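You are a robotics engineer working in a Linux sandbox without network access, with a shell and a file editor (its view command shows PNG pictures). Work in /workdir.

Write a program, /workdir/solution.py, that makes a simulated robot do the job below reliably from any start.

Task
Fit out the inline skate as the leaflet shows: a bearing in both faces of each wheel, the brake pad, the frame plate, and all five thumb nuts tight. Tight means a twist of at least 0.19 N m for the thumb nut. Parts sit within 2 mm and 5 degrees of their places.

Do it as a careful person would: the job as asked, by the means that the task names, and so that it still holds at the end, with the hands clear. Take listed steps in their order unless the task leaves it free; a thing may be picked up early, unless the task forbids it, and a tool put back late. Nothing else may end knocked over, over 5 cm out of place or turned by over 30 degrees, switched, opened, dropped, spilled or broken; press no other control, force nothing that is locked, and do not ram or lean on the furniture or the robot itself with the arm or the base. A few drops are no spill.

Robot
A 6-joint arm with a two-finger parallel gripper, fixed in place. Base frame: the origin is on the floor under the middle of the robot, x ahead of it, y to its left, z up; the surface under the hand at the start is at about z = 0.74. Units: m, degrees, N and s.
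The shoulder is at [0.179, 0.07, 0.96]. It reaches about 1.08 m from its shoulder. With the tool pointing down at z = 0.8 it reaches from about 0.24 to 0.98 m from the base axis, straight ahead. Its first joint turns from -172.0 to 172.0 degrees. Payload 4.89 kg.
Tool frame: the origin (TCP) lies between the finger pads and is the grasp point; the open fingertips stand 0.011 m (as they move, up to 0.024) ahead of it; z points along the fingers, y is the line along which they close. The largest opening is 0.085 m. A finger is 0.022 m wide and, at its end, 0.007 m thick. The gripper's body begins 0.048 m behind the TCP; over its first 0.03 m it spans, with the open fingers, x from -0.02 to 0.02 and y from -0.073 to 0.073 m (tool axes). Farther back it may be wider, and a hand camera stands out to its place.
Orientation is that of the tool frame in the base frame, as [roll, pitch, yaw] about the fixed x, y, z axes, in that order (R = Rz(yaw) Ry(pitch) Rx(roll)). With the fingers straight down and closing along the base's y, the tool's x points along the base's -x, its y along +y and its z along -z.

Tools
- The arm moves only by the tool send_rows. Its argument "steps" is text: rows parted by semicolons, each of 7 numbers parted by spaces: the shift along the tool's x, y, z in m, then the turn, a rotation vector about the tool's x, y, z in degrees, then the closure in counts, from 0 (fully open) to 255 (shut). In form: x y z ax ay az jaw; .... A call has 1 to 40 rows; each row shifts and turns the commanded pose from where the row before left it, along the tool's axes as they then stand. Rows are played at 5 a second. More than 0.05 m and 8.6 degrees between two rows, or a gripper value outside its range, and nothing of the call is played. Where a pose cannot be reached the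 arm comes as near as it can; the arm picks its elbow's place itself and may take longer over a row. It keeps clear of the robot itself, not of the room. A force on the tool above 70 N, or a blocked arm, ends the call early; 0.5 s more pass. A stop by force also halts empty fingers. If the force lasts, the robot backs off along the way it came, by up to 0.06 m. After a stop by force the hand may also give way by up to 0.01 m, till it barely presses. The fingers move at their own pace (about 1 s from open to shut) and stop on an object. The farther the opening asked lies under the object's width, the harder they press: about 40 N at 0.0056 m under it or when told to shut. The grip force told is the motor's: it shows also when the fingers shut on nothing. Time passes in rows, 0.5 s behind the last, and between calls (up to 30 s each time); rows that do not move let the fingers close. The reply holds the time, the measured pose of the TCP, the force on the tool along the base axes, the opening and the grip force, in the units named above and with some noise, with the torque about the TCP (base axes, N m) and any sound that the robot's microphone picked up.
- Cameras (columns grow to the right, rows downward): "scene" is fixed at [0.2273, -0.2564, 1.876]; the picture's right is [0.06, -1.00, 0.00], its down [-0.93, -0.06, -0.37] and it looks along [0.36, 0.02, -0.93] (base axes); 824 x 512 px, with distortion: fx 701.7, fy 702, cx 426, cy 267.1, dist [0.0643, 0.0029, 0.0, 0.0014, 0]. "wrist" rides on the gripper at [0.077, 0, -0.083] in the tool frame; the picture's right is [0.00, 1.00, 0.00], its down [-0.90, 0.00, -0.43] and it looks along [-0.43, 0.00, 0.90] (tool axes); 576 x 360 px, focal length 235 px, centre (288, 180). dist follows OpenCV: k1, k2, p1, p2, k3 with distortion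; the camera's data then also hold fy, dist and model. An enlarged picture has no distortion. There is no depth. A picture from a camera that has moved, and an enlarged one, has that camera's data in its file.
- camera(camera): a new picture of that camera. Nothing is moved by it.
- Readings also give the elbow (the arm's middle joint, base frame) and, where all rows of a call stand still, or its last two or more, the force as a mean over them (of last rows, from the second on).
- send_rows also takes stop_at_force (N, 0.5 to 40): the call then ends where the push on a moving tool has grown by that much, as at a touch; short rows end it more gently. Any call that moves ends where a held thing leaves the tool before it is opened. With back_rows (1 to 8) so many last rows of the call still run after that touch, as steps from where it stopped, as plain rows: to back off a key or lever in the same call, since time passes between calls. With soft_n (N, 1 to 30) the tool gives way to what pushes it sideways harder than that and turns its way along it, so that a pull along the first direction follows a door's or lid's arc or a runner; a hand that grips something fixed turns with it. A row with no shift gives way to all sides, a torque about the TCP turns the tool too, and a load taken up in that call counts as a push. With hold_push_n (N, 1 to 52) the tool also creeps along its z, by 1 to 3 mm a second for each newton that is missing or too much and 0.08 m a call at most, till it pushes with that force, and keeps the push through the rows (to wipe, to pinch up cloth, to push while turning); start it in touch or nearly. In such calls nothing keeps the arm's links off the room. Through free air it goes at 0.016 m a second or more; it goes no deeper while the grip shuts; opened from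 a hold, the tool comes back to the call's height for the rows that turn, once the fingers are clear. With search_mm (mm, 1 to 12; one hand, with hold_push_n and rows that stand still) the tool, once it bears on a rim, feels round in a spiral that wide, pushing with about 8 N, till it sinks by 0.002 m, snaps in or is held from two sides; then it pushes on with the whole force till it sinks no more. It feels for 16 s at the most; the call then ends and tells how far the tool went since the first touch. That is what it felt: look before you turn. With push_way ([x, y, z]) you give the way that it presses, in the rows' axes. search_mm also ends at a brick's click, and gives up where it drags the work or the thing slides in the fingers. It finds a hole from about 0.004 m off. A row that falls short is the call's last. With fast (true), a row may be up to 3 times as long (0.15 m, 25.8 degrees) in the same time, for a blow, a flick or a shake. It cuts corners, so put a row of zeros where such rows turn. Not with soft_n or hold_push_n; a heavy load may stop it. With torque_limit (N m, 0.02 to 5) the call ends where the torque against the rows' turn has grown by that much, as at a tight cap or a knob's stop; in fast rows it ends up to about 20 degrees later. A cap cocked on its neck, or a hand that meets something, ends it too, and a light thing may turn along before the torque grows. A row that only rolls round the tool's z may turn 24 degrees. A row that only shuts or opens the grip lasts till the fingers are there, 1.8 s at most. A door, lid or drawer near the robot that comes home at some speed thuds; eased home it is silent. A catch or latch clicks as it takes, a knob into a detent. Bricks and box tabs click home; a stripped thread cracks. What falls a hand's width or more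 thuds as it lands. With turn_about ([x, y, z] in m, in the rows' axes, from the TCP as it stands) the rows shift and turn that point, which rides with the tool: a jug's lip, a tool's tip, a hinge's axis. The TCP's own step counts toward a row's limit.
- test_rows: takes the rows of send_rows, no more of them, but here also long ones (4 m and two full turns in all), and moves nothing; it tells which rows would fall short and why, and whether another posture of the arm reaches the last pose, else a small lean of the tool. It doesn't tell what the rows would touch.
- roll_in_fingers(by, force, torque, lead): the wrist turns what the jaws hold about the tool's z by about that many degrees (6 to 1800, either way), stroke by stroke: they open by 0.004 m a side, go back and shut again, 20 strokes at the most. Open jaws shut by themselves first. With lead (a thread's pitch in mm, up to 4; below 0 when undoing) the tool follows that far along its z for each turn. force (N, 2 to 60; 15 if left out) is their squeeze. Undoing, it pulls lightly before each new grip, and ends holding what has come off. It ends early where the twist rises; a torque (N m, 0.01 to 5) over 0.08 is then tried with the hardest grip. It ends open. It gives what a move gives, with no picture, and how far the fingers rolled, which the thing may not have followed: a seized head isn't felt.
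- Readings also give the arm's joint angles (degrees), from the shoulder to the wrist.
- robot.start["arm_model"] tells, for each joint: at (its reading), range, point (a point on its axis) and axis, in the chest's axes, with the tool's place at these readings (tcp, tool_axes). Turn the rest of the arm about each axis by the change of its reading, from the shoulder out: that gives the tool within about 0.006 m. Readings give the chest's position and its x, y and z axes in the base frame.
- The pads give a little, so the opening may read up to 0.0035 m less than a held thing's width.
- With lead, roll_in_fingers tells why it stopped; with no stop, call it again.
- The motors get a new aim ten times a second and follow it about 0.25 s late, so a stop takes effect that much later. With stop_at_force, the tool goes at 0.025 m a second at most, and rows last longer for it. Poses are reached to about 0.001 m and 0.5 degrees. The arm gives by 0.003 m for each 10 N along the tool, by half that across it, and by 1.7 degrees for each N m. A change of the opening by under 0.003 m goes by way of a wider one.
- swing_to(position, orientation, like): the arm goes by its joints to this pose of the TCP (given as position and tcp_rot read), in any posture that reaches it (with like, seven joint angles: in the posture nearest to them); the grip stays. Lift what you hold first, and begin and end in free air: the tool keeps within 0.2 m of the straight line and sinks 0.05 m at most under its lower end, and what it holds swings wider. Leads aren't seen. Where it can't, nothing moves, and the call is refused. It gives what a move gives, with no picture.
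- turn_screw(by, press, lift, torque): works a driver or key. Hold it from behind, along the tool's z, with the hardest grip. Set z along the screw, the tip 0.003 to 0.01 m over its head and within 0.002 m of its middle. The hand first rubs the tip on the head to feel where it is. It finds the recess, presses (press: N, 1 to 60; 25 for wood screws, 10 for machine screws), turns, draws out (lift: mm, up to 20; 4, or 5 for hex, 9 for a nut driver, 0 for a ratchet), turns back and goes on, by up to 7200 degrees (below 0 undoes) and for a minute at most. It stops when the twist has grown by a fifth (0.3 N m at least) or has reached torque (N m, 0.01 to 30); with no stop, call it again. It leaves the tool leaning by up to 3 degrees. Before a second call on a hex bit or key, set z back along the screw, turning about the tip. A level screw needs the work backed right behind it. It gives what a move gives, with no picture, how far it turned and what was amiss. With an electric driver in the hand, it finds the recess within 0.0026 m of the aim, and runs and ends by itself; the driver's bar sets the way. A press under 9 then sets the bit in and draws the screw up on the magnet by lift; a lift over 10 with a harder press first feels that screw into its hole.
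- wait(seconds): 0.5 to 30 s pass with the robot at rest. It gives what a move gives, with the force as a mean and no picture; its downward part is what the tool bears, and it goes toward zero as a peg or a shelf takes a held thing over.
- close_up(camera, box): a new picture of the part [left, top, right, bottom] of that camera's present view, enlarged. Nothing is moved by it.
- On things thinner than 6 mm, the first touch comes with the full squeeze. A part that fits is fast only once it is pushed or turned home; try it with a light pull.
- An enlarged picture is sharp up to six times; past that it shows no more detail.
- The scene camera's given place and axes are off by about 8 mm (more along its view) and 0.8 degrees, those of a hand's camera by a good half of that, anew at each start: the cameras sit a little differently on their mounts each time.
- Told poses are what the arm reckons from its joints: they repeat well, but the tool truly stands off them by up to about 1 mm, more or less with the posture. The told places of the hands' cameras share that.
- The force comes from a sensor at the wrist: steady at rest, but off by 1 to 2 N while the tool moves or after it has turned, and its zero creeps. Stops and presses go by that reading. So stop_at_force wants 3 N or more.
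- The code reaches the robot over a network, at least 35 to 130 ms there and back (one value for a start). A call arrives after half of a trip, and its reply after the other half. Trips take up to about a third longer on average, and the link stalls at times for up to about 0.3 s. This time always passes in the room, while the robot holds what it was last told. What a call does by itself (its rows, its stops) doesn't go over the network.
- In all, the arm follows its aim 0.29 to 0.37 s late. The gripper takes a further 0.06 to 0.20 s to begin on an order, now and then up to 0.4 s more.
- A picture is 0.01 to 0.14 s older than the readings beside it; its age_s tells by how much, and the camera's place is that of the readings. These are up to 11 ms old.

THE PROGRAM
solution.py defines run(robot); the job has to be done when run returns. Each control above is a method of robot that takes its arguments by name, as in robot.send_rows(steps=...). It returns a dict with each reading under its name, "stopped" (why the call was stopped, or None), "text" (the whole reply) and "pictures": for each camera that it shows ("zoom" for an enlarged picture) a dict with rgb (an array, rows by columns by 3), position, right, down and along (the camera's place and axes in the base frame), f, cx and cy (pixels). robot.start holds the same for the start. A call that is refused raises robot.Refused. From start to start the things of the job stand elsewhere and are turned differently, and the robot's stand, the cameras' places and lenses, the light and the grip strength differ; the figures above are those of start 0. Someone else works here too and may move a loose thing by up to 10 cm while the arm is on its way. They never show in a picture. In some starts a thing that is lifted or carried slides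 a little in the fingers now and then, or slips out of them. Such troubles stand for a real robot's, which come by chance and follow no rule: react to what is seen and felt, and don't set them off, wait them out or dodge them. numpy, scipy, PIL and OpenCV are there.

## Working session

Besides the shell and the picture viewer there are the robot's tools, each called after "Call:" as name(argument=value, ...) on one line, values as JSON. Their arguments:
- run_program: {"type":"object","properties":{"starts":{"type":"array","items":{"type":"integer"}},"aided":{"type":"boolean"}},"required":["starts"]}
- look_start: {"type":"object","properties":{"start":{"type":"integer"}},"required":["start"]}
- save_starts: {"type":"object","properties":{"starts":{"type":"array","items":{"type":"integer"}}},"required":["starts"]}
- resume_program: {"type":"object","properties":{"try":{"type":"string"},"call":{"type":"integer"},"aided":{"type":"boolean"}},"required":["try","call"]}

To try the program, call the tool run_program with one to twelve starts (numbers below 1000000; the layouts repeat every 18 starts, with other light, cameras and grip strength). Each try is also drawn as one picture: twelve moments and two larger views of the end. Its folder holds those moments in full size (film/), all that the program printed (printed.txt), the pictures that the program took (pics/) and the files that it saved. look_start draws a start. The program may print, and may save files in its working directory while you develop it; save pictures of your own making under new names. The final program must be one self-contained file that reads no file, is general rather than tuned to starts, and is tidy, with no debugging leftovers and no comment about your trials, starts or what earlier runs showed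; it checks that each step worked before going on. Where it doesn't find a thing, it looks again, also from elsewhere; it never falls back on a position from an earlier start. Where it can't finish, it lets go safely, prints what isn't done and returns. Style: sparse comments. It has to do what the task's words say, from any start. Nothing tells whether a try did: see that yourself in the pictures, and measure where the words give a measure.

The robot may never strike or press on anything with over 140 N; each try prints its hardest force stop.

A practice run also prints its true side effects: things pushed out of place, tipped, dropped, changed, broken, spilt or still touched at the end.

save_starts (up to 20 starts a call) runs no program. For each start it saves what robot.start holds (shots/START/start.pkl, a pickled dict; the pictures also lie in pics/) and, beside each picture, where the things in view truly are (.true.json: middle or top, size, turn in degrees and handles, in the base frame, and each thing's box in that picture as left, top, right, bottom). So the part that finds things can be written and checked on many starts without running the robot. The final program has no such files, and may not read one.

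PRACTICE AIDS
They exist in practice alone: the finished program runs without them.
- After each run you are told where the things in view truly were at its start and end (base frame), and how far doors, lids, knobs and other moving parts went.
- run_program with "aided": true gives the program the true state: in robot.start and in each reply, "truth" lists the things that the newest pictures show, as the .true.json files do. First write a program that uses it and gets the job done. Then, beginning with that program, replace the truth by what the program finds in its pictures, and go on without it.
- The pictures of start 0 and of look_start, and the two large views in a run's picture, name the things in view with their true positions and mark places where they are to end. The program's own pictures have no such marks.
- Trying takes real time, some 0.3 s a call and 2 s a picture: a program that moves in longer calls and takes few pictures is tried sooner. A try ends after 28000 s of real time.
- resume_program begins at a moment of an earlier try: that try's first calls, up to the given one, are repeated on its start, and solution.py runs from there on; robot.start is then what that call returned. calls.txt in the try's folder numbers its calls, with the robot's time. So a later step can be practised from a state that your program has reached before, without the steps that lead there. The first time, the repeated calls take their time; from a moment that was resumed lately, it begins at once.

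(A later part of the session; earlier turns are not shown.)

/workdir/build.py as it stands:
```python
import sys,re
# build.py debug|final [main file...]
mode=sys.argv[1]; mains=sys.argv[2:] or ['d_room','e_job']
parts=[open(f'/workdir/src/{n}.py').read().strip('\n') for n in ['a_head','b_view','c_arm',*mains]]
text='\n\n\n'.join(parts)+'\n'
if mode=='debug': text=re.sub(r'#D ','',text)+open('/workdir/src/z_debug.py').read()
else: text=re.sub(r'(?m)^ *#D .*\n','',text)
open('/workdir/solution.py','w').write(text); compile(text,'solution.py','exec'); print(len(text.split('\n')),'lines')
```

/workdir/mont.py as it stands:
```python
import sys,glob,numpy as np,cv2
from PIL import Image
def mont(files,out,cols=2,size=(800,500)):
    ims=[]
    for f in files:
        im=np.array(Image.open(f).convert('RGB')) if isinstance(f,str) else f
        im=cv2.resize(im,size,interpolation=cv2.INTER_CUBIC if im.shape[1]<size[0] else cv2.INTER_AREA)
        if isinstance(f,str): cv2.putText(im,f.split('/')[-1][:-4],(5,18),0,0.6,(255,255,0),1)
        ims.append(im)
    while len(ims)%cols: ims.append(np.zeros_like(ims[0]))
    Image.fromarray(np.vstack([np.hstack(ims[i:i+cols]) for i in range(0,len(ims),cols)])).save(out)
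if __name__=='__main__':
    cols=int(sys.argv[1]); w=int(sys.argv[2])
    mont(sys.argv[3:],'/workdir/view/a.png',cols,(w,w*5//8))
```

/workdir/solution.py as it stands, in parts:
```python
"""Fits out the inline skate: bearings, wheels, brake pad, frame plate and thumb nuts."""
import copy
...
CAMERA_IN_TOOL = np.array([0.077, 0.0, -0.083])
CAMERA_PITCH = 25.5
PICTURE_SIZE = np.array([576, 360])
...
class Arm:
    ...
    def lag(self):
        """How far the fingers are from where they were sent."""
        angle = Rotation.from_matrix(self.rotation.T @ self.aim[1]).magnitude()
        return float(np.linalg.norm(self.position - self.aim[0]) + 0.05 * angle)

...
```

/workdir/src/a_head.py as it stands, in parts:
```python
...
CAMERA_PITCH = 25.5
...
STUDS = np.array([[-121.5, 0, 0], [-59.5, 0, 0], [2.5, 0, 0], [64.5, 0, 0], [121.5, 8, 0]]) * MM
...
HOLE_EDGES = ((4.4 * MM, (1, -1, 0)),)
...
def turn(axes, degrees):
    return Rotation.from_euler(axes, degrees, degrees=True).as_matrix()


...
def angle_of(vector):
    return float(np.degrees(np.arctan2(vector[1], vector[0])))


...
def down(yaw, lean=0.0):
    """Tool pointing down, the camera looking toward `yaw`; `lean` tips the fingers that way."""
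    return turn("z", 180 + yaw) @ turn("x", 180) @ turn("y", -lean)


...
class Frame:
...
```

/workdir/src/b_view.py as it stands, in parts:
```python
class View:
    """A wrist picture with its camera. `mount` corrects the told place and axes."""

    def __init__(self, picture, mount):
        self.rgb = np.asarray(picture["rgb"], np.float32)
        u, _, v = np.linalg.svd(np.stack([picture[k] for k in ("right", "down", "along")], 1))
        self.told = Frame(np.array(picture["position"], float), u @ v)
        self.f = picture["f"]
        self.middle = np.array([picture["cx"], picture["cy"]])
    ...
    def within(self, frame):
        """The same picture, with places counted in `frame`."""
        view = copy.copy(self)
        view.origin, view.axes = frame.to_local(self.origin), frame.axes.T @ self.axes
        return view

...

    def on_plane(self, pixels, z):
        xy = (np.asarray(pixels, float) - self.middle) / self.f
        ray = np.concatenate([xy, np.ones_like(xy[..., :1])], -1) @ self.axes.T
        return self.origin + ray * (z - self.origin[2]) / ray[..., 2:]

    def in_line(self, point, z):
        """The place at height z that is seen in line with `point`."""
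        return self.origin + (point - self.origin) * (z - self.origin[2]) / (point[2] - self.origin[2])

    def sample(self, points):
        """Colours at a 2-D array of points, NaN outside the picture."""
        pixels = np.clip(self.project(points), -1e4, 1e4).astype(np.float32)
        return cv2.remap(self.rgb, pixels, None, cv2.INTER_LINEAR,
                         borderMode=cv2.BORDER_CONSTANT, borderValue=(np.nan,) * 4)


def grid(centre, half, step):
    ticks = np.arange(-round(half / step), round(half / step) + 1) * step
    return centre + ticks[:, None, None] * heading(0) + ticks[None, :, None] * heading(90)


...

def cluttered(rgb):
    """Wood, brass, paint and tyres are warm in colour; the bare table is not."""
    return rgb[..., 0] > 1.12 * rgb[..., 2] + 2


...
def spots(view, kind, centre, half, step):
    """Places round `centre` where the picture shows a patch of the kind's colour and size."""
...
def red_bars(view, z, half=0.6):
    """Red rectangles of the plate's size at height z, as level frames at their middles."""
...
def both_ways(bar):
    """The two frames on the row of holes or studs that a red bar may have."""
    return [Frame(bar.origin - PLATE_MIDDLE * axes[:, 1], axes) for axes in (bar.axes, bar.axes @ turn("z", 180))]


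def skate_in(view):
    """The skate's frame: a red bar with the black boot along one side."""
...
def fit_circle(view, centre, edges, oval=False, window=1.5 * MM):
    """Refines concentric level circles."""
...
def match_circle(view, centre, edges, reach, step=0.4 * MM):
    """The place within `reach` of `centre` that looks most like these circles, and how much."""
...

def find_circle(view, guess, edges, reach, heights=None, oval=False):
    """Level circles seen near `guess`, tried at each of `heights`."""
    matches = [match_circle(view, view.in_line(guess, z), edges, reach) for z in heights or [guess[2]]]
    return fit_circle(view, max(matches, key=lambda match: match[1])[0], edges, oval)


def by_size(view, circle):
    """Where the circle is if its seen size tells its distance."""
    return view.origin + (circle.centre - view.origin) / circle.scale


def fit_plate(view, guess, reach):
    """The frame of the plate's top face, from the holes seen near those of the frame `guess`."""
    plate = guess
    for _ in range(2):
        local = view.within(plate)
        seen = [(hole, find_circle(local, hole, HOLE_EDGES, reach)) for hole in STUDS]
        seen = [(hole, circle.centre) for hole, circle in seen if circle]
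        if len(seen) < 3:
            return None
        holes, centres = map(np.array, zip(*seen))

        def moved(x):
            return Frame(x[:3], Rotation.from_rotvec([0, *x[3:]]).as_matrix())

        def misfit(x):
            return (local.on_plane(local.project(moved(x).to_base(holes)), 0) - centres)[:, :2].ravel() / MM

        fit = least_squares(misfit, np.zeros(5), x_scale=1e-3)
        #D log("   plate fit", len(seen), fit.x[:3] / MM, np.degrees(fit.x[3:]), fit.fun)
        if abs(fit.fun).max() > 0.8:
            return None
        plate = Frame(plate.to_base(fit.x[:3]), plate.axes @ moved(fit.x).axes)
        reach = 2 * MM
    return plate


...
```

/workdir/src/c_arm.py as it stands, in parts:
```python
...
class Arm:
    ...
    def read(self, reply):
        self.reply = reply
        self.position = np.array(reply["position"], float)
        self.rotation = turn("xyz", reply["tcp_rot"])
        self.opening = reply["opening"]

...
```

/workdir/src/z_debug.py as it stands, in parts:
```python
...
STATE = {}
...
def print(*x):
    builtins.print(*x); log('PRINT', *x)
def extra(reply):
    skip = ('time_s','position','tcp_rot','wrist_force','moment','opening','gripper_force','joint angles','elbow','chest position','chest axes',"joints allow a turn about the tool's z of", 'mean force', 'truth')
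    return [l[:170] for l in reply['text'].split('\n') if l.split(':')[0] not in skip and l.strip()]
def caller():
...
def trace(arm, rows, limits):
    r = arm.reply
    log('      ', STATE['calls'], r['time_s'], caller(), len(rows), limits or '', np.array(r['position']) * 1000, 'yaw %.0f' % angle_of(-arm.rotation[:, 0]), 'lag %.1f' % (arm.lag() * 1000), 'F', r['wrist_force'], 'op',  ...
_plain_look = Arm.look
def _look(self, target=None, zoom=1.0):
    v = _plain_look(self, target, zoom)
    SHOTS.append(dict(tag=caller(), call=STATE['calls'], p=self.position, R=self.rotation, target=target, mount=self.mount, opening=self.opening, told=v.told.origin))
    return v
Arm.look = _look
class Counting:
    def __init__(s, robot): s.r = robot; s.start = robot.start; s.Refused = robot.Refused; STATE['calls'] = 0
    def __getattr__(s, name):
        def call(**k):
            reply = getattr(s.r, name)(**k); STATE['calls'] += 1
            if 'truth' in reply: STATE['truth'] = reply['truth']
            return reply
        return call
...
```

View /workdir/runs/017_start14/film.png

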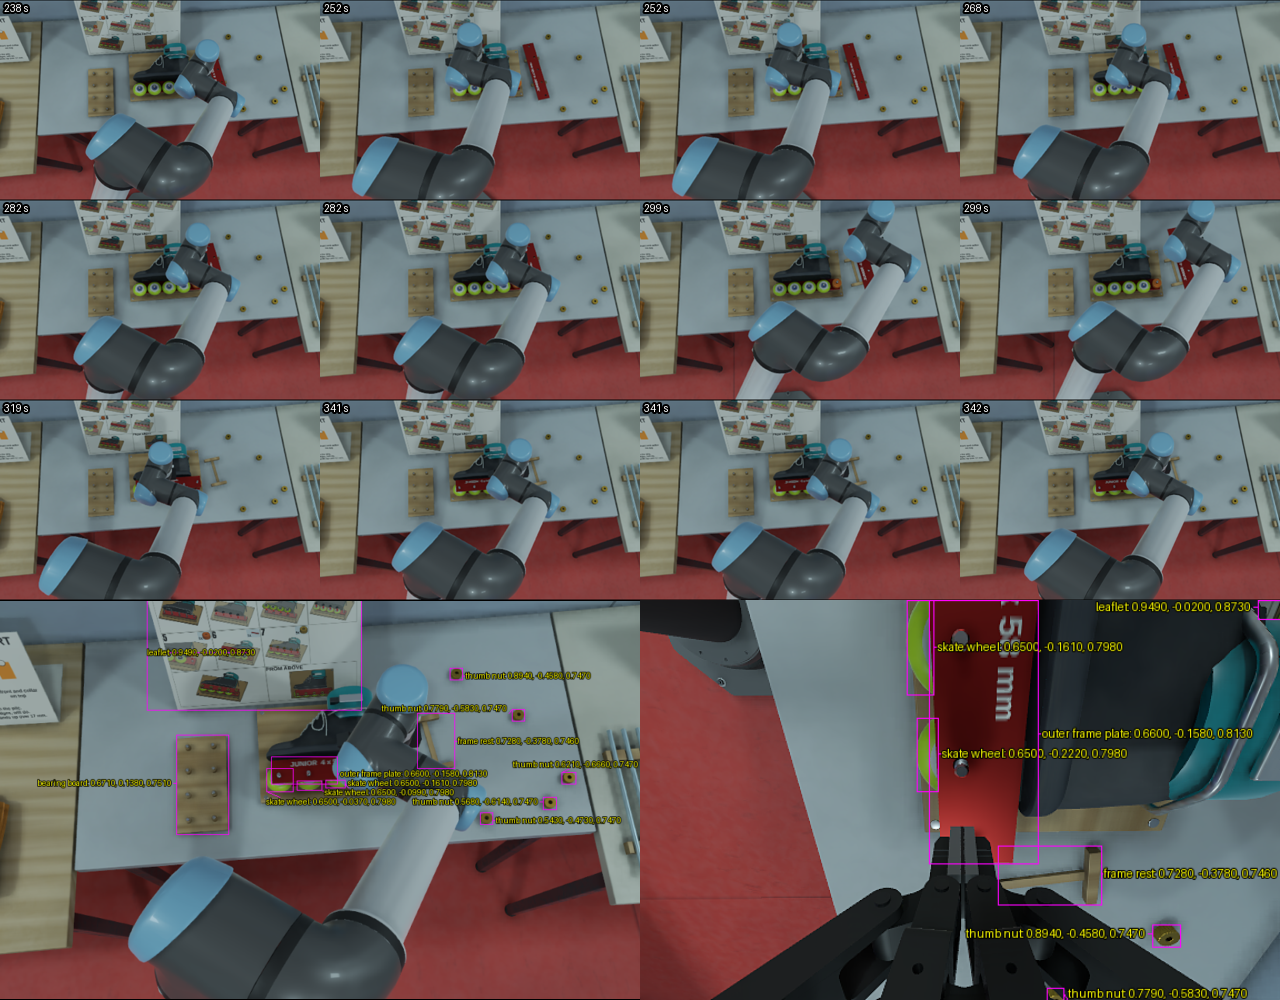

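```bash
cd /workdir && ls runs/017_start14/pics | grep png | tr '\n' ' '; cat > ld.py <<'EOF'
import pickle,sys,glob,json,os,re,numpy as np,warnings
from PIL import Image
def log(*a): print(*a)
for f in ('a_head','b_view','c_arm','d_room'):
    if os.path.exists(f'/workdir/src/{f}.py'): exec(open(f'/workdir/src/{f}.py').read().replace('#D ','' if os.environ.get('D') else '#D '))
from mont import mont
np.set_printoptions(precision=2,suppress=True,linewidth=200)
def load_old(r,tag=None,mount=np.zeros(6)):
    out=[]
    for s in pickle.load(open(f'/workdir/runs/{r}/shots.pkl','rb')):
        if tag is None or s[0] in tag.split(','):
            v=View(s[1],mount); v.tag,v.p,v.R,v.target=s[0],s[2],s[3],s[4]; out.append(v)
    return out
def pic(f,mount=np.zeros(6)):
    d=json.load(open(f[:-4]+'.json')); d['rgb']=np.array(Image.open(f).convert('RGB')); return View(d,mount)
def load(r,tag=None,calls=None):
    out=[]; S=pickle.load(open(f'/workdir/runs/{r}/shots.pkl','rb'))
    files={int(re.search(r'(\d+)_\w+.png',f).group(1)):f for f in glob.glob(f'/workdir/runs/{r}/pics/*.png') if 'scene' not in f}
    shift=0
    if S:
        for shift in range(0,3000):
            f=files.get(S[0]['call']+shift)
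            if f and np.allclose(json.load(open(f[:-4]+'.json'))['position'],S[0]['told'],atol=1e-4) and all(s['call']+shift in files for s in S[:5]): break
    for s in S:
        if (tag is None or re.search(tag,s['tag'])) and (calls is None or calls[0]<=s['call']<=calls[1]) and s['call']+shift in files:
            v=pic(files[s['call']+shift],s['mount']); v.__dict__.update({k:s[k] for k in s if k!='told'}); out.append(v)
    return out
def show(views,cols=3,w=620,out='view/a.png'):
    ims=[]
    for v in views:
        im=v.rgb.astype(np.uint8).copy(); cv2.putText(im,f'{v.call} {v.tag[:30]}',(5,20),0,.6,(255,255,0),2); ims.append(im)
    mont(ims,out,cols,(w,w*5//8))
EOF
cat > sh.py <<'EOF'
# sh.py COLS WIDTH RUN TAGREGEX [first last]
from ld import *
a=sys.argv
V=[v for r in a[3].split(',') for v in load(r,a[4],(int(a[5]),int(a[6])) if len(a)>5 else None)]
print(len(V)); show(V,int(a[1]),int(a[2]))
EOF
python3 sh.py 2 900 017_start14 ''
```

```text
195_wrist.png 196_wrist.png 200_wrist.png 204_wrist.png 206_wrist.png 209_wrist.png 210_wrist.png 211_zoom.png 213_wrist.png 215_wrist.png 216_wrist.png 218_wrist.png 222_wrist.png 226_wrist.png 230_wrist.png 235_wrist.png 3
```

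View /workdir/view/a.png

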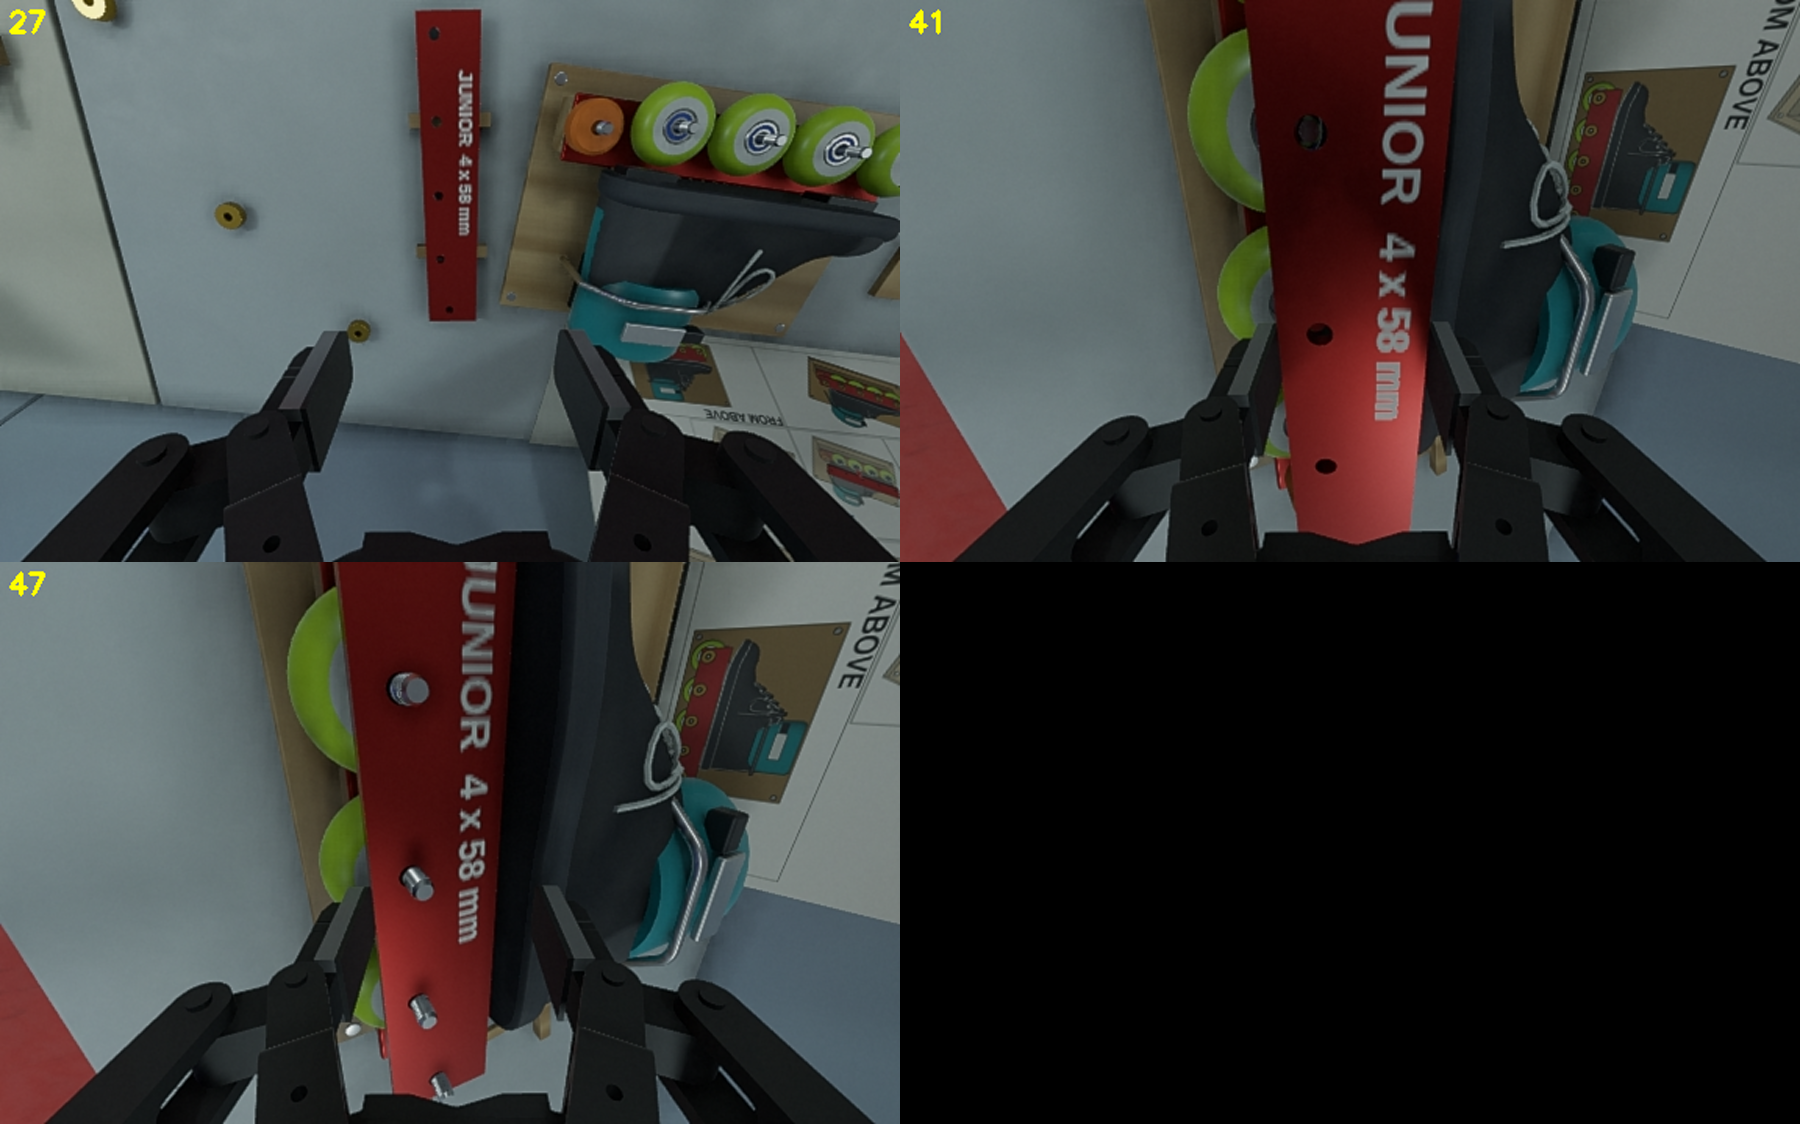

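```bash
cd /workdir && cat > t13.py <<'EOF'
from ld import *
V=load('017_start14')
v=V[0]; b=red_bars(v,.758)[0]; print(b.origin*1e3,b.yaw)
ims=[]
for f in both_ways(b):
    l=v.within(f)
    print([(np.round((m[0]-h)[:2]*1e3,1),round(m[1],1)) for h in STUDS for m in [match_circle(l,h,HOLE_EDGES,.004)]])
v=V[1]
axes=v.R@down(0).T
g=Frame(v.p+axes@np.array([-.010,-.011,-.011]),axes)
l=v.within(g)
for h in STUDS:
    m=match_circle(l,h,HOLE_EDGES,.006); print(np.round((m[0]-h)*1e3,1),m[1],fit_circle(l,m[0],HOLE_EDGES))
    ims.append(np.nan_to_num(l.sample(grid(m[0],.01,.00006))).astype(np.uint8))
p=fit_plate(v,g,.006); print(p.origin*1e3,Rotation.from_matrix(p.axes).as_euler('xyz',degrees=True))
mont(ims,'view/a.png',5,(330,330))
EOF
D=1 python3 t13.py
```

```text
[ 726.45 -376.08  758.  ] 8.746161460876467
[(array([ 2.4, -0.4]), 30.2), (array([ 1.6, -0.8]), 21.4), (array([ 0.4, -1.2]), 17.9), (array([-0.4, -0.8]), 14.4), (array([-0.8, -1.2]), 11.8)]
[(array([ 1.6, -0.4]), 0.2), (array([-3.6, -1.2]), 0.2), (array([0.8, 0. ]), 11.6), (array([1.6, 0.4]), 10.1), (array([ 3.2, -1.6]), 0.3)]
[0. 0. 0.] -inf None
[-1.6  1.2  0. ] 23.865808486938477 Circle(centre=array([-0.06,  0.  ,  0.  ]), scale=np.float64(0.8772174407795258), squash=np.float64(0.0), spread=np.float64(4.84273142364759e-05))
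[-6.   1.2  0. ] 27.104007720947266 Circle(centre=array([-0.,  0.,  0.]), scale=np.float64(0.8804283847512006), squash=np.float64(0.0), spread=np.float64(7.95468668743509e-05))
[-6.   1.2  0. ] 4.3454270362854 None
[-4.8  5.6  0. ] 0.19327247142791748 NoneTraceback (most recent call last):
  File "/workdir/t13.py", line 15, in <module>
    p=fit_plate(v,g,.006); print(p.origin*1e3,Rotation.from_matrix(p.axes).as_euler('xyz',degrees=True))
                                 ^^^^^^^^
AttributeError: 'NoneType' object has no attribute 'origin'
```

View /workdir/view/a.png

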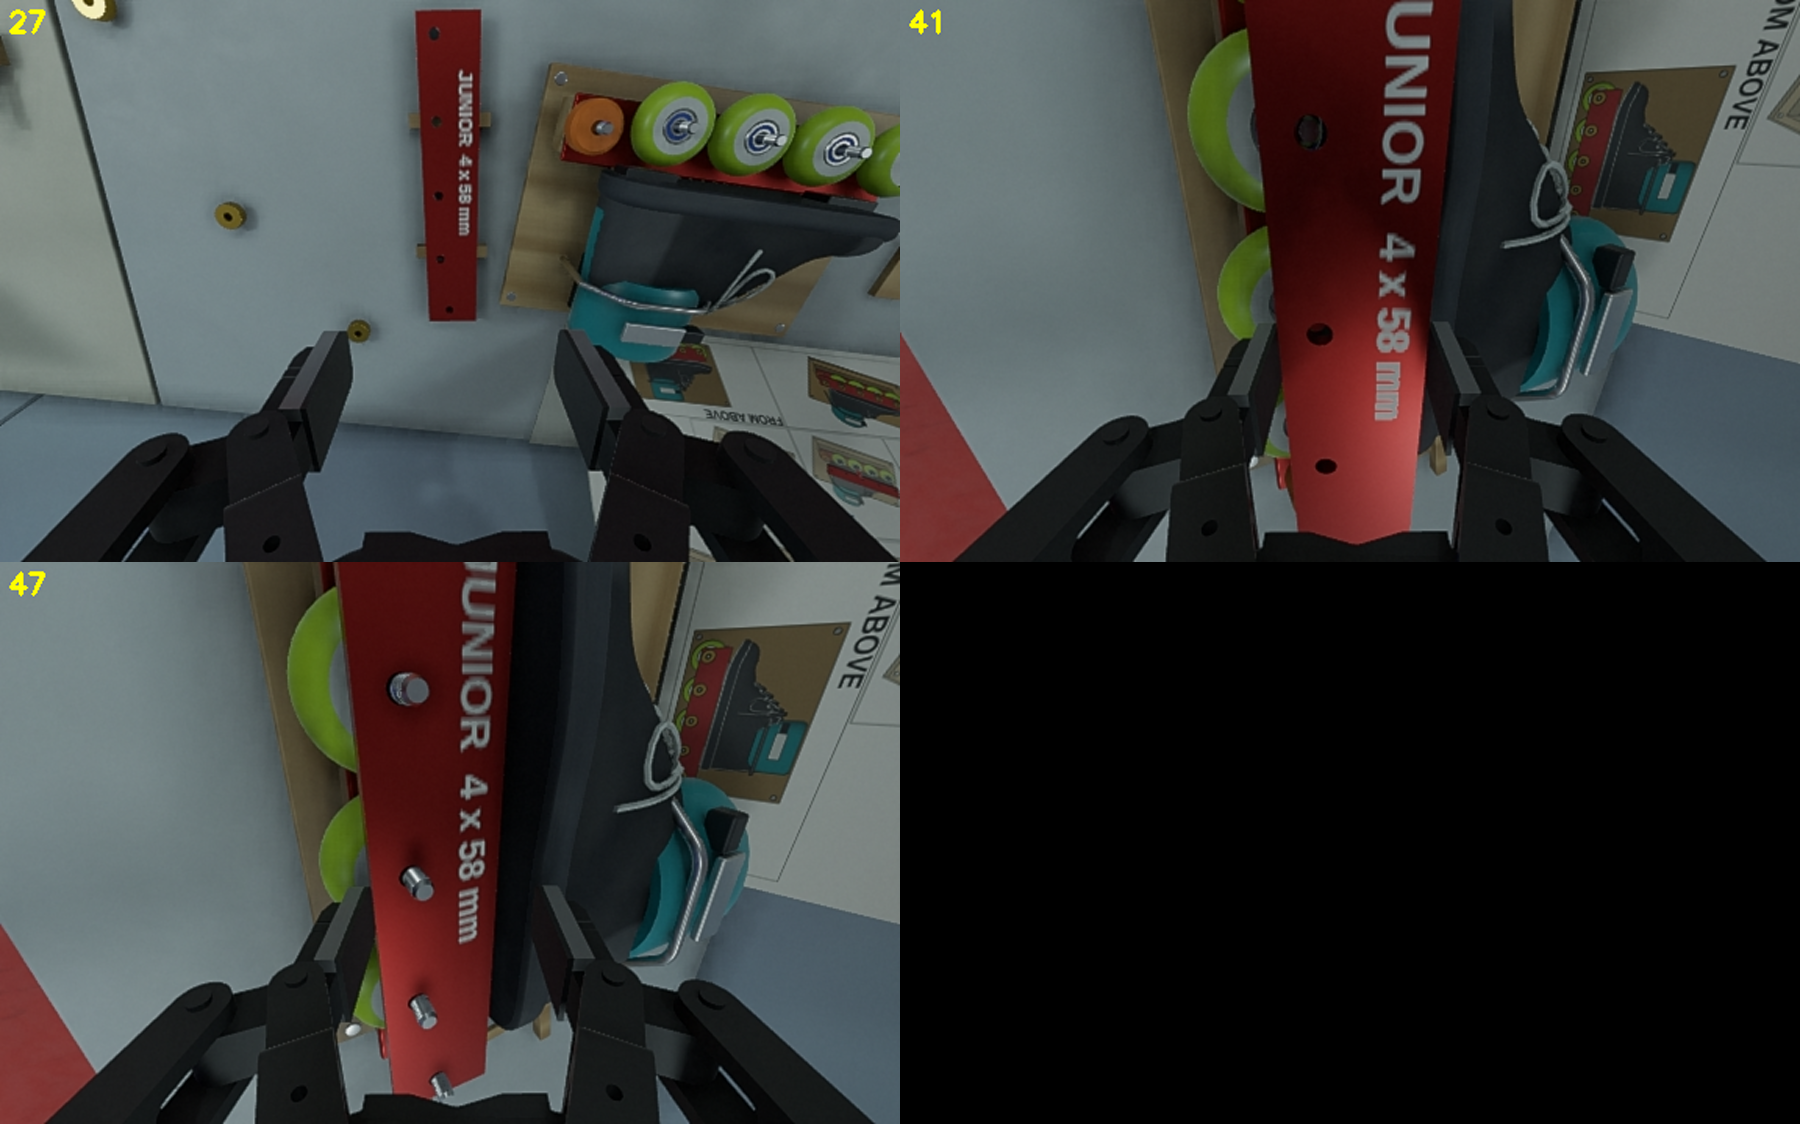

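```bash
cd /workdir && python3 -c "
import pickle
s=pickle.load(open('shots/0/start.pkl','rb'))
for j in s['arm_model']['joints'] if isinstance(s['arm_model'],dict) and 'joints' in s['arm_model'] else [s['arm_model']]: print(j)
print(s['text'][:900])
"; grep -l -i leaflet t*.py; cat t10.py | head -50; grep -h "roll" runs/011_start14/log.txt | cut -c1-600; sed -n '/^def run/,$p' runs/014_start0/solution.py
```

```text
{'at': [-59.61, 5.02, 0.0, 96.85, 101.92, 89.98, -59.66], 'range': [[-170.0, 170.0], [-95.0, 112.0], [0.0, 0.0], [2.0, 164.0], [-66.0, 273.0], [-170.0, 170.0], [-175.0, 175.0]], 'point': [[0.06, 0.0, 0.0], [0.179, 0.0698, 0.0], [0.179, 0.0698, 0.0], [0.0849, -0.0286, 0.4234], [0.2789, -0.3595, 0.3427], [0.3885, -0.2952, 0.3427], [0.4391, -0.3815, 0.2428]], 'axis': [[0.0, 0.0, 1.0], [0.8626, 0.5059, 0.0], [0.0, 0.0, 0.0], [0.8626, 0.5059, 0.0], [-0.8626, -0.5059, 0.0], [-0.5059, 0.8626, -0.0009], [0.0008, -0.0005, -1.0]], 'slides': [False, False, False, False, False, False, False], 'tcp': [0.4393, -0.3816, 0.1008], 'tool_axes': [[-1.0, -0.0009, -0.0008], [-0.0009, 1.0, -0.0005], [0.0008, -0.0005, -1.0]]}
time_s: 0.0
position: [0.439, -0.3816, 1.0608]
tcp_rot: [180.0, 0.0, -179.9]
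wrist_force: [0.0, 0.0, 0.0]
moment: [0.0, 0.0, 0.0]
opening: 0.0853
gripper_force: 0.0
joint angles: [-59.6, 5.0, 0.0, 96.9, 101.9, 90.0, -59.7]
elbow: [0.0848, -0.0289, 1.383]
chest position: [-0.0001, 0.0001, 0.96]
chest axes: [[1.0, 0.0, 0.0], [0.0, 1.0, 0.0], [0.0, 0.0, 1.0]]
from ld import *
warnings.simplefilter('ignore')
ims=[]
for s in range(18):
    st=pickle.load(open(f'shots/{s}/start.pkl','rb'))
    V=[View(c,np.zeros(6)) for c in pickle.load(open(glob.glob(f'runs/01[45]_start{s}/survey.pkl')[0],'rb'))]
    Fs=[f for v in V for f in frames_in(v)]
    F=Frame(np.median([f.origin for f in Fs],0),np.median([f.yaw for f in Fs]))
    print(s,len(Fs),F, max(flat_distance(f.origin,F.origin) for f in Fs))
    U,H=np.meshgrid(np.arange(-.45,.25,.002),np.arange(.34,-.02,-.002))
    G=F.to_base(np.stack([U,.197+.5*H,H],-1))
    v=min(V,key=lambda v:abs(F.to_local(v.origin)[0]-.1))
    im=np.clip(np.nan_to_num(v.sample(G))*1.2,0,255).astype(np.uint8); im[20::50,::3]=255; im[::3,25::50]=255
    ims.append(im)
mont(ims,'view/a.png',4,(490,252))
roll 321.6 [ 649.5 -160.9  846.9] cmdz 847.9 F [-0.8, 2.1, -1.9] M [-0.46, -0.07, -0.15] op 0.0371 0.0 ['mean force: [-0.78, 2.37, -1.97]', 'fingers rolled: 360.0', 'strokes: 3']
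roll 372.7 [ 649.3 -161.1  844.4] cmdz 847.9 F [-1.4, 2.5, -2.2] M [-0.5, -0.17, -0.17] op 0.0371 0.1 ['mean force: [-1.46, 2.52, -2.33]', 'fingers rolled: 720.0', 'strokes: 5']
roll 434.9 [ 649.6 -160.7  841.8] cmdz 847.9 F [-1.0, 2.5, -2.1] M [-0.51, -0.1, -0.16] op 0.0371 0.1 ['mean force: [-1.01, 2.56, -2.12]', 'fingers rolled: 900.0', 'strokes: 6']
roll 460.4 [ 649.7 -160.9  841.7] cmdz 847.9 F [-0.7, 1.5, -2.0] M [-0.36, -0.07, -0.15] op 0.0371 0.0 ['mean force: [-0.64, 1.78, -1.94]', 'fingers rolled: 131.0', 'strokes: 3', 'stopped: the twist at the wrist rose to the torque asked for']
def run(robot):
    a=Arm(robot); a.jaw=255
    O=np.array([.06,0,0])
    az=[-65,-35,-5,25]
    if bearing_of(a.p-O)>-20: az=az[::-1]
    a.go(at_height(a.p,1.14),a.R)
    S=[]
    for z in az:
        R=down(z,-15)
        a.go(at_height(O+0.58*heading(z),1.26)-R@CAMERA_IN_TOOL,R)
        c=robot.camera(camera='wrist')['pictures']['wrist']
        S.append(dict(c,reply={k:v for k,v in a.r.items() if k!='pictures'},cmd=(a.p,a.R)))
    pickle.dump(S,open('survey.pkl','wb'))
```

```bash
cd /workdir && cat > t14.py <<'EOF'
from ld import *
for s in range(18):
    st=pickle.load(open(f'shots/{s}/start.pkl','rb'))
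    v=View(st['pictures']['wrist'],np.zeros(6)); R=turn('xyz',st['tcp_rot'])
    print(s,R.T@(v.origin-st['position'])*1e3,(R.T@v.axes)[:,2],v.f,v.middle,v.rgb.shape,st['position'],st['opening'])
print(st['pictures']['wrist'].keys())
t=json.load(open(glob.glob('shots/0/pics/*scene.true.json')[0]))
for x in (t if isinstance(t,list) else t.get('things',t)):
    if 'board' in x['name'] or 'rest' in x['name'] or 'leaflet' in x['name']: print(x)
EOF
python3 t14.py; grep -h -o "bearing board[^;]*" runs/*/printed.txt | head -2; ls shots/0 shots/0/pics
```

```text
0 [ 77.    -0.47 -82.1 ] [-0.43 -0.    0.9 ] 234.7 [288. 180.] (360, 576, 3) [0.439, -0.3816, 1.0608] 0.0853
1 [ 76.66  -0.8  -81.93] [-0.43  0.    0.9 ] 234.7 [288. 180.] (360, 576, 3) [0.5589, 0.0451, 1.1248] 0.0852
2 [ 76.2  -0.1 -82.5] [-0.43 -0.    0.9 ] 234.7 [288. 180.] (360, 576, 3) [0.3975, -0.4291, 1.0804] 0.0851
3 [ 77.5    0.13 -82.2 ] [-0.43  0.    0.9 ] 234.7 [288. 180.] (360, 576, 3) [0.3927, -0.4838, 1.0417] 0.085
4 [ 77.26  -0.1  -82.23] [-0.43 -0.    0.9 ] 234.7 [288. 180.] (360, 576, 3) [0.4396, 0.3315, 1.08] 0.0852
5 [ 77.5   -0.36 -81.8 ] [-0.43 -0.    0.9 ] 234.7 [288. 180.] (360, 576, 3) [0.4893, 0.2315, 1.0828] 0.0852
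6 [ 76.6  -0.5 -82.2] [-0.43  0.    0.9 ] 234.7 [288. 180.] (360, 576, 3) [0.6257, -0.1053, 1.0711] 0.0851
7 [ 76.46   0.09 -82.33] [-0.43  0.    0.9 ] 234.7 [288. 180.] (360, 576, 3) [0.3477, -0.4036, 1.0648] 0.0851
8 [ 77.4   -0.26 -82.2 ] [-0.43 -0.    0.9 ] 234.7 [288. 180.] (360, 576, 3) [0.5968, 0.0751, 1.0451] 0.0851
9 [ 77.44   0.09 -82.07] [-0.43 -0.    0.9 ] 234.7 [288. 180.] (360, 576, 3) [0.3783, 0.2125, 1.1244] 0.0853
10 [ 77.1    0.83 -81.7 ] [-0.43 -0.    0.9 ] 234.7 [288. 180.] (360, 576, 3) [0.5948, -0.2363, 1.093] 0.0853
11 [ 76.7  -0.4 -82.3] [-0.43  0.    0.9 ] 234.7 [288. 180.] (360, 576, 3) [0.557, -0.0608, 1.1208] 0.0852
12 [ 76.94   0.69 -82.07] [-0.43  0.    0.9 ] 234.7 [288. 180.] (360, 576, 3) [0.4275, -0.1976, 1.1061] 0.0853
13 [ 76.6   -0.74 -82.1 ] [-0.43  0.    0.9 ] 234.7 [288. 180.] (360, 576, 3) [0.5351, 0.1662, 1.0942] 0.0853
14 [ 77.6   -0.56 -81.9 ] [-0.43  0.    0.9 ] 234.7 [288. 180.] (360, 576, 3) [0.515, -0.2694, 1.0271] 0.0853
15 [ 77.4   -0.06 -81.9 ] [-0.43 -0.    0.9 ] 234.7 [288. 180.] (360, 576, 3) [0.3169, -0.3126, 1.06] 0.0853
16 [ 77.1  -0.4 -82.3] [-0.43 -0.    0.9 ] 234.7 [288. 180.] (360, 576, 3) [0.4243, -0.4175, 1.0869] 0.0851
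17 [ 76.6   -0.67 -82.1 ] [-0.43  0.    0.9 ] 234.7 [288. 180.] (360, 576, 3) [0.4671, -0.2728, 1.065] 0.0851
dict_keys(['position', 'right', 'down', 'along', 'f', 'cx', 'cy', 'age_s', 'rgb'])
shots/0:
pics
start.pkl

shots/0/pics:
000_scene.json
000_scene.png
000_scene.true.json
000_wrist.json
000_wrist.png
000_wrist.true.json
```

```bash
cd /workdir && cat > t14.py <<'EOF'
from ld import *
for r in ('016_start4','016_start8','016_start17'):
    print(r)
    for v in load_old(r)[::2]:
        C=turn('y',-CAMERA_PITCH)@np.array([[0,1,0],[-1,0,0],[0,0,1.]]).T
        Rc=v.told.axes@C.T
        print(v.tag,round(angle_of(-v.R[:,0])),(v.p-(v.told.origin-Rc@[.077,0,-.0825]))*1e3, Rotation.from_matrix(v.R@Rc.T).as_rotvec(degrees=True))
EOF
python3 t14.py
```

```text
016_start4
table 0 [0.26 0.83 0.86] [-0.02 -0.05  0.11]
table 0 [0.23 0.36 0.31] [-0.    0.1   0.01]
table 0 [ 0.23  0.55 -0.02] [0.06 0.06 0.02]
stud 90 [0.62 0.1  0.61] [0.06 0.14 0.09]
stud 90 [0.27 0.4  0.6 ] [-0.    0.12  0.03]
cal 0 [0.43 0.59 0.25] [-0.02  0.06  0.03]
cal -90 [0.5  0.38 0.42] [-0.04  0.12  0.06]
cal 45 [0.22 0.39 0.43] [0.07 0.07 0.03]
padw -19 [0.17 0.46 0.09] [0.01 0.03 0.04]
platew -27 [0.49 0.63 0.32] [0.01 0.09 0.06]
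nutw -35 [0.3  0.57 0.3 ] [0.   0.06 0.09]
nutw -36 [0.44 0.46 0.35] [0.01 0.07 0.09]
016_start8
table 0 [0.78 0.43 0.15] [ 0.16 -0.03 -0.  ]
table 0 [ 0.24 -0.14  0.02] [ 0.1  -0.01  0.02]
table 0 [0.34 0.21 0.28] [ 0.07 -0.08  0.04]
stud 90 [0.62 0.05 0.33] [ 0.07 -0.06  0.03]
stud 90 [0.29 0.08 0.08] [ 0.09 -0.04  0.03]
cal 0 [0.44 0.33 0.15] [-0.   -0.09 -0.02]
cal -90 [0.63 0.3  0.  ] [0.07 0.01 0.03]
cal 45 [0.43 0.27 0.43] [ 0.04 -0.03  0.06]
padw -40 [0.61 0.34 0.06] [ 0.07 -0.04  0.06]
platew -34 [0.47 0.3  0.03] [ 0.08 -0.05 -0.01]
nutw -43 [0.35 0.19 0.31] [ 0.03 -0.11  0.03]
nutw -46 [0.51 0.31 0.38] [ 0.01 -0.06  0.02]
nutw -27 [0.42 0.21 0.32] [ 0.01 -0.03  0.05]
nutw -55 [0.13 0.29 0.26] [ 0.05 -0.01 -0.01]
nutw -52 [0.47 0.67 0.03] [ 0.07 -0.01 -0.  ]
016_start17
table -33 [0.02 0.61 0.27] [-0.05 -0.08 -0.05]
table -33 [-0.26  0.17  0.6 ] [ 0.04 -0.05 -0.13]
table -33 [-0.21  0.74  0.23] [-0.05 -0.04 -0.03]
stud 45 [0.22 0.11 0.48] [ 0.03  0.01 -0.09]
stud 45 [-0.11  0.29  0.41] [ 0.03 -0.01 -0.11]
cal -45 [0.06 0.69 0.24] [-0.02  0.05 -0.04]
cal -135 [0.02 0.56 0.01] [-0.02 -0.   -0.04]
cal 0 [-0.15  0.46  0.38] [ 0.03 -0.01 -0.06]
padw -59 [0.05 0.59 0.39] [-0.05 -0.05 -0.11]
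platew -51 [-0.03  0.64 -0.07] [-0.02  0.02 -0.09]
nutw -47 [ 0.13  0.65 -0.01] [ 0.    0.01 -0.05]
nutw -44 [0.11 0.56 0.24] [-0.05  0.04 -0.07]
```

```bash
cd /workdir && cp -r src src_old && cat > src/a_head.py <<'EOF'
"""Fits out the inline skate: bearings, wheels, brake pad, frame plate and thumb nuts."""
import copy
from dataclasses import dataclass

import cv2
import numpy as np
from scipy import ndimage
from scipy.optimize import least_squares
from scipy.spatial.transform import Rotation

MM = 0.001
UP = np.array([0.0, 0.0, 1.0])

# The robot
FIRST_AXIS = np.array([0.06, 0.0, 0.0])
SHOULDER_HEIGHT = 0.96
WRIST_SIDE, WRIST_LINK, TOOL_LENGTH = 0.129, 0.1, 0.242
EASY_STRETCH, FULL_STRETCH = 0.8, 0.814
MAX_OPENING = 0.0853
FINGER_HALF_WIDTH = 11 * MM
CAMERA_IN_TOOL = np.array([0.077, 0.0, -0.0825])
CAMERA_PITCH = 25.5

# The skate's frame: x toward the heel, y toward the boot, z up from the table.
TABLE = 0.74
STUDS = np.array([[-121.5, 0, 0], [-59.5, 0, 0], [2.5, 0, 0], [64.5, 0, 0], [121.5, 8, 0]]) * MM
BOARD_TOP, PEG_TOP, REST_TOP = np.array([12, 17, 12]) * MM
FRAME_TOP, COLLAR_TOP, WHEEL_TOP, PLATE_TOP, STUD_TIP = np.array([46, 47, 69, 75, 87.5]) * MM
LEVELS = (0, BOARD_TOP, PEG_TOP, FRAME_TOP, WHEEL_TOP, PLATE_TOP)
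PLATE_LENGTH, PLATE_WIDTH, PLATE_THICKNESS, PLATE_MIDDLE = np.array([272, 50, 6, 11]) * MM
LEAFLET_FOOT, LEAFLET_SLOPE, LEAFLET_WIDTH, LEAFLET_HEIGHT = 0.197, 0.5, 0.42, 0.275
TABLE_CORNERS = np.array([[-0.555, -0.147], [0.545, 0.385]])
FIXTURES = np.array([
    [(-167, -35, 0), (155, 192, 12)],           # board
    [(-136, -14, 0), (136, 37, 46)],            # frame
    [(-126, -4, 0), (126, 12, 88)],             # studs
    [(-160, 37, 0), (125, 200, 105)],           # boot
    [(-2000, 385, 0), (2000, 900, 900)],        # partition
    [(-2000, 100, 0), (-590, 900, 250)],        # the neighbours' benches
    [(580, 100, 0), (2000, 900, 250)]]) * MM
FITTED_PARTS = np.array([(-151, -29, 46), (141, 37, 76)]) * MM

FRONT_LANE = -0.075
CARRY_HEIGHT = 0.15
PLATE_ROLL = 25
NUT_TORQUE, NUT_LEAD = 0.28, 1.25

RED = (346, 14)
COLLAR_EDGES = ((5.72 * MM, (1, -1.5, 0)),)
HOLE_EDGES = ((4.15 * MM, (1, -1, 0)),)


@dataclass(frozen=True)
class Kind:
    """A round part. `edges` are circles on its top face, each with the colour mix that rises outward."""
    name: str
    width: float
    height: float
    hues: tuple
    saturation: float
    colour_radius: float
    edges: tuple
    squeeze: float      # openings asked to grip it, to let it go and to press on it
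    release: float
    astride: float
    tips: float         # fingertips above its underside
    offset: float = 0   # its middle along the tool's x
    yaw: float = 0      # turn of the tool at the stud, to clear sole and neighbours


BEARING = Kind("bearing", 22 * MM, 7 * MM, (205, 245), 0.42, 9 * MM,
               ((6.0 * MM, (-1, 0, 1)), (9.1 * MM, (1, 0, -1))),
               squeeze=19 * MM, release=30 * MM, astride=12 * MM, tips=-3 * MM)
WHEEL = Kind("wheel", 58 * MM, 22 * MM, (62, 105), 0.45, 29 * MM,
             ((19 * MM, (0, 1, -1)),),
             squeeze=0, release=62 * MM, astride=24 * MM, tips=6 * MM, offset=-3 * MM, yaw=40)
PAD = Kind("brake pad", 37 * MM, 22 * MM, (12, 35), 0.6, 18.5 * MM,
           ((4.15 * MM, (1, 0, 0)),),
           squeeze=32 * MM, release=43 * MM, astride=14 * MM, tips=6 * MM, yaw=45)
NUT = Kind("thumb nut", 24.5 * MM, 14 * MM, (36, 66), 0.42, 12.3 * MM,
           ((4.4 * MM, (0.5, 0.5, -0.5)), (12.2 * MM, (0, -1, 1))),
           squeeze=21 * MM, release=33 * MM, astride=0, tips=2.5 * MM)
KINDS = (BEARING, WHEEL, PAD, NUT)


@dataclass(frozen=True)
class Seat:
    name: str
    kind: Kind
    stud: int
    top: float      # height of the part's top when it is home
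    floor: float    # height of what lies under the fingertips there


UNDER_PLATE = ([Seat(f"lower bearing {i + 1}", BEARING, i, COLLAR_TOP + BEARING.height, FRAME_TOP) for i in range(4)]
               + [Seat(f"wheel {i + 1}", WHEEL, i, WHEEL_TOP, FRAME_TOP) for i in range(4)]
               + [Seat(f"upper bearing {i + 1}", BEARING, i, WHEEL_TOP, WHEEL_TOP) for i in range(4)]
               + [Seat("brake pad", PAD, 4, WHEEL_TOP, FRAME_TOP)])
OVER_PLATE = [Seat(f"thumb nut {i + 1}", NUT, i, PLATE_TOP + NUT.height + MM, PLATE_TOP) for i in range(5)]


class Trouble(Exception):
    """A step that could not be completed."""


class Slipped(Trouble):
    """The part has left the fingers."""


def turn(axes, degrees):
    return Rotation.from_euler(axes, degrees, degrees=True).as_matrix()


def heading(degrees):
    angle = np.radians(degrees)
    return np.stack([np.cos(angle), np.sin(angle), np.zeros_like(angle)], -1)


def angle_of(vector):
    return float(np.degrees(np.arctan2(vector[1], vector[0])))


def wrap(degrees):
    return (degrees + 180) % 360 - 180


def at_height(point, z):
    return np.array([point[0], point[1], z])


def flat_distance(a, b):
    return np.linalg.norm((np.asarray(a) - b)[..., :2], axis=-1)


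def down(yaw, lean=0.0):
    """Tool pointing down, the camera looking toward `yaw`; `lean` tips the fingers that way."""
    return turn("z", 180 + yaw) @ turn("x", 180) @ turn("y", -lean)


@dataclass
class Frame:
    origin: np.ndarray
    axes: np.ndarray

    @property
    def yaw(self):
        return angle_of(self.axes[:, 0])

    def to_base(self, local):
        return self.origin + np.asarray(local) @ self.axes.T

    def to_local(self, points):
        return (np.asarray(points) - self.origin) @ self.axes

    def shifted(self, shift):
        return Frame(self.origin + shift, self.axes)

    def inverse(self):
        return Frame(-self.origin @ self.axes, self.axes.T)

    def __matmul__(self, inner):
        return Frame(self.to_base(inner.origin), self.axes @ inner.axes)

    def degrees_from(self, other):
        return float(np.degrees(Rotation.from_matrix(self.axes.T @ other.axes).magnitude()))


def fit_level_frame(local, points, z):
    """The level frame that lays `local` on `points` in plan, and the largest misfit."""
    a, b = (np.asarray(p)[:, :2] @ [1, 1j] for p in (local, points))
    spin = np.sum((b - b.mean()) * np.conj(a - a.mean()))
    spin /= abs(spin)
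    shift = b.mean() - spin * a.mean()
    frame = Frame(np.array([shift.real, shift.imag, z]), turn("z", np.degrees(np.angle(spin))))
    return frame, float(abs(spin * a + shift - b).max())
EOF
python3 - <<'EOF'
import re
p='/workdir/src/b_view.py'; s=open(p).read()
old=s[s.index('class View:'):s.index('    def on_plane')]
new='''def mounted(mount):
    return Frame(mount[:3], Rotation.from_rotvec(mount[3:]).as_matrix())


class View:
    """A wrist picture with its camera. `mount` corrects the told place and axes."""

    def __init__(self, picture, mount):
        self.rgb = np.asarray(picture["rgb"], np.float32)
        u, _, v = np.linalg.svd(np.stack([picture[k] for k in ("right", "down", "along")], 1))
        self.told = Frame(np.array(picture["position"], float), u @ v)
        self.f = picture["f"]
        self.middle = np.array([picture["cx"], picture["cy"]])
        self.set_mount(mount)

    def set_camera(self, camera):
        self.origin, self.axes = camera.origin, camera.axes

    def set_mount(self, mount):
        self.set_camera(self.told @ mounted(mount))

    def within(self, frame):
        """The same picture, with places counted in `frame`."""
        view = copy.copy(self)
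        view.set_camera(frame.inverse() @ Frame(self.origin, self.axes))
        return view

    def project(self, points):
        d = (np.asarray(points) - self.origin) @ self.axes
        return self.middle + self.f * d[..., :2] / np.maximum(d[..., 2:], 1e-6)

'''
s=s.replace(old,new)
old=s[s.index('def find_circle'):s.index('def by_size')]
new='''def find_circle(view, guesses, edges, reach, oval=False):
    """The level circles that show best within `reach` of one of the guesses."""
    matches = [match_circle(view, guess, edges, reach) for guess in guesses]
    return fit_circle(view, max(matches, key=lambda match: match[1])[0], edges, oval)


'''
s=s.replace(old,new)
old=s[s.index('def fit_plate'):]
new='''def plates_in(view, z):
    """Frames of the top faces of red bars that show the plate's end holes."""
    def holes(frame):
        return min(match_circle(view.within(frame), hole, HOLE_EDGES, 5 * MM)[1] for hole in STUDS[[0, 4]])

    return [frame for frame in (max(both_ways(bar), key=holes) for bar in red_bars(view, z)) if holes(frame) > 2]


def fit_plate(view, guess):
    """The frame of the plate's top face, from the holes seen near those of the frame `guess`."""
    plate = guess
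    for shifts in ((-10, -5, 0, 5, 10), (0,)):
        local = view.within(plate)
        seen = [(hole, find_circle(local, [hole + [x * MM, 0, 0] for x in shifts], HOLE_EDGES, 4 * MM))
                for hole in STUDS[1:4]]
        if not all(circle for _, circle in seen):
            return None
        centres = np.array([circle.centre for _, circle in seen])

        def moved(x):
            return mounted(np.insert(x, 3, 0))

        def misfit(x):
            return (local.on_plane(local.project(moved(x).to_base(STUDS[1:4])), 0) - centres)[:, :2].ravel() / MM

        fit = least_squares(misfit, np.zeros(5), x_scale=1e-3)
        #D log("   plate fit", fit.x[:3] / MM, np.degrees(fit.x[3:]), fit.fun, [round(c.scale, 3) for _, c in seen])
        if abs(fit.fun).max() > 0.6 or abs(fit.x[2]) > 0.02:
            return None
        plate = plate @ moved(fit.x)
    return plate


def fit_mount(views, z):
    """The camera's true mounting, from bearings at height z seen from several sides."""
    places, seen = [], []
    for i, view in enumerate(views):
        for spot in spots(view, BEARING, at_height(view.origin, z), 0.25, MM):
            circle = fit_circle(view, spot, BEARING.edges)
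            if circle and abs(circle.scale - 1) < 0.1:
                near = [j for j, place in enumerate(places) if flat_distance(place, circle.centre) < 0.028]
                if not near:
                    places.append(circle.centre)
                seen.append((i, near[0] if near else len(places) - 1, *view.project(circle.centre)))
    if len(seen) < 20 or len({row[0] for row in seen}) < len(views) - 1:
        return None
    seen = np.array(seen)

    def misfit(x):
        points = np.zeros((len(seen), 2))
        for i, view in enumerate(views):
            view.set_mount(x[:6])
            points[seen[:, 0] == i] = view.on_plane(seen[seen[:, 0] == i, 2:], z)[:, :2]
        return (points - x[6:].reshape(-1, 2)[seen[:, 1].astype(int)]).ravel() / MM

    x = np.r_[np.zeros(6), np.array(places)[:, :2].ravel()]
    for loss in ("soft_l1", "cauchy"):
        x = least_squares(misfit, x, loss=loss, f_scale=0.15, x_scale=1e-3).x
    #D log("mount", len(seen), len(places), x[:3] / MM, np.degrees(x[3:6]), np.percentile(abs(misfit(x)), [50, 90, 100]))
    return x[:6] if np.percentile(abs(misfit(x)), 85) < 0.4 else None
'''
s=s.replace(old,new)
s=s.replace('''def cluttered(rgb):''','''def warm(rgb):''')
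open(p,'w').write(s)
EOF
cat > src/c_arm.py <<'EOF'
def azimuth(point):
    return angle_of(point - FIRST_AXIS)


def arm_plane(point):
    """The direction in which the arm points when the wrist is over `point`."""
    radius = max(flat_distance(point, FIRST_AXIS), WRIST_SIDE)
    return azimuth(point) - np.degrees(np.arcsin(WRIST_SIDE / radius))


def wrist_joints(pose):
    """The wrist's three joints, from the tool back, and the shoulder."""
    third = pose.to_base([0, 0, -TOOL_LENGTH])
    outward = heading(arm_plane(third))
    lean = np.arctan2(pose.axes[:, 2] @ outward, -pose.axes[2, 2])
    second = third - WRIST_LINK * (np.cos(lean) * outward + np.sin(lean) * UP)
    return third, second, second - WRIST_SIDE * np.cross(UP, outward), at_height(FIRST_AXIS, SHOULDER_HEIGHT)


def stretch(pose):
    """Length that upper arm and forearm must span."""
    _, _, first, shoulder = wrist_joints(pose)
    return float(np.linalg.norm(first - shoulder))


def wrist_roll(pose):
    """Angle of the last joint from the middle of its range."""
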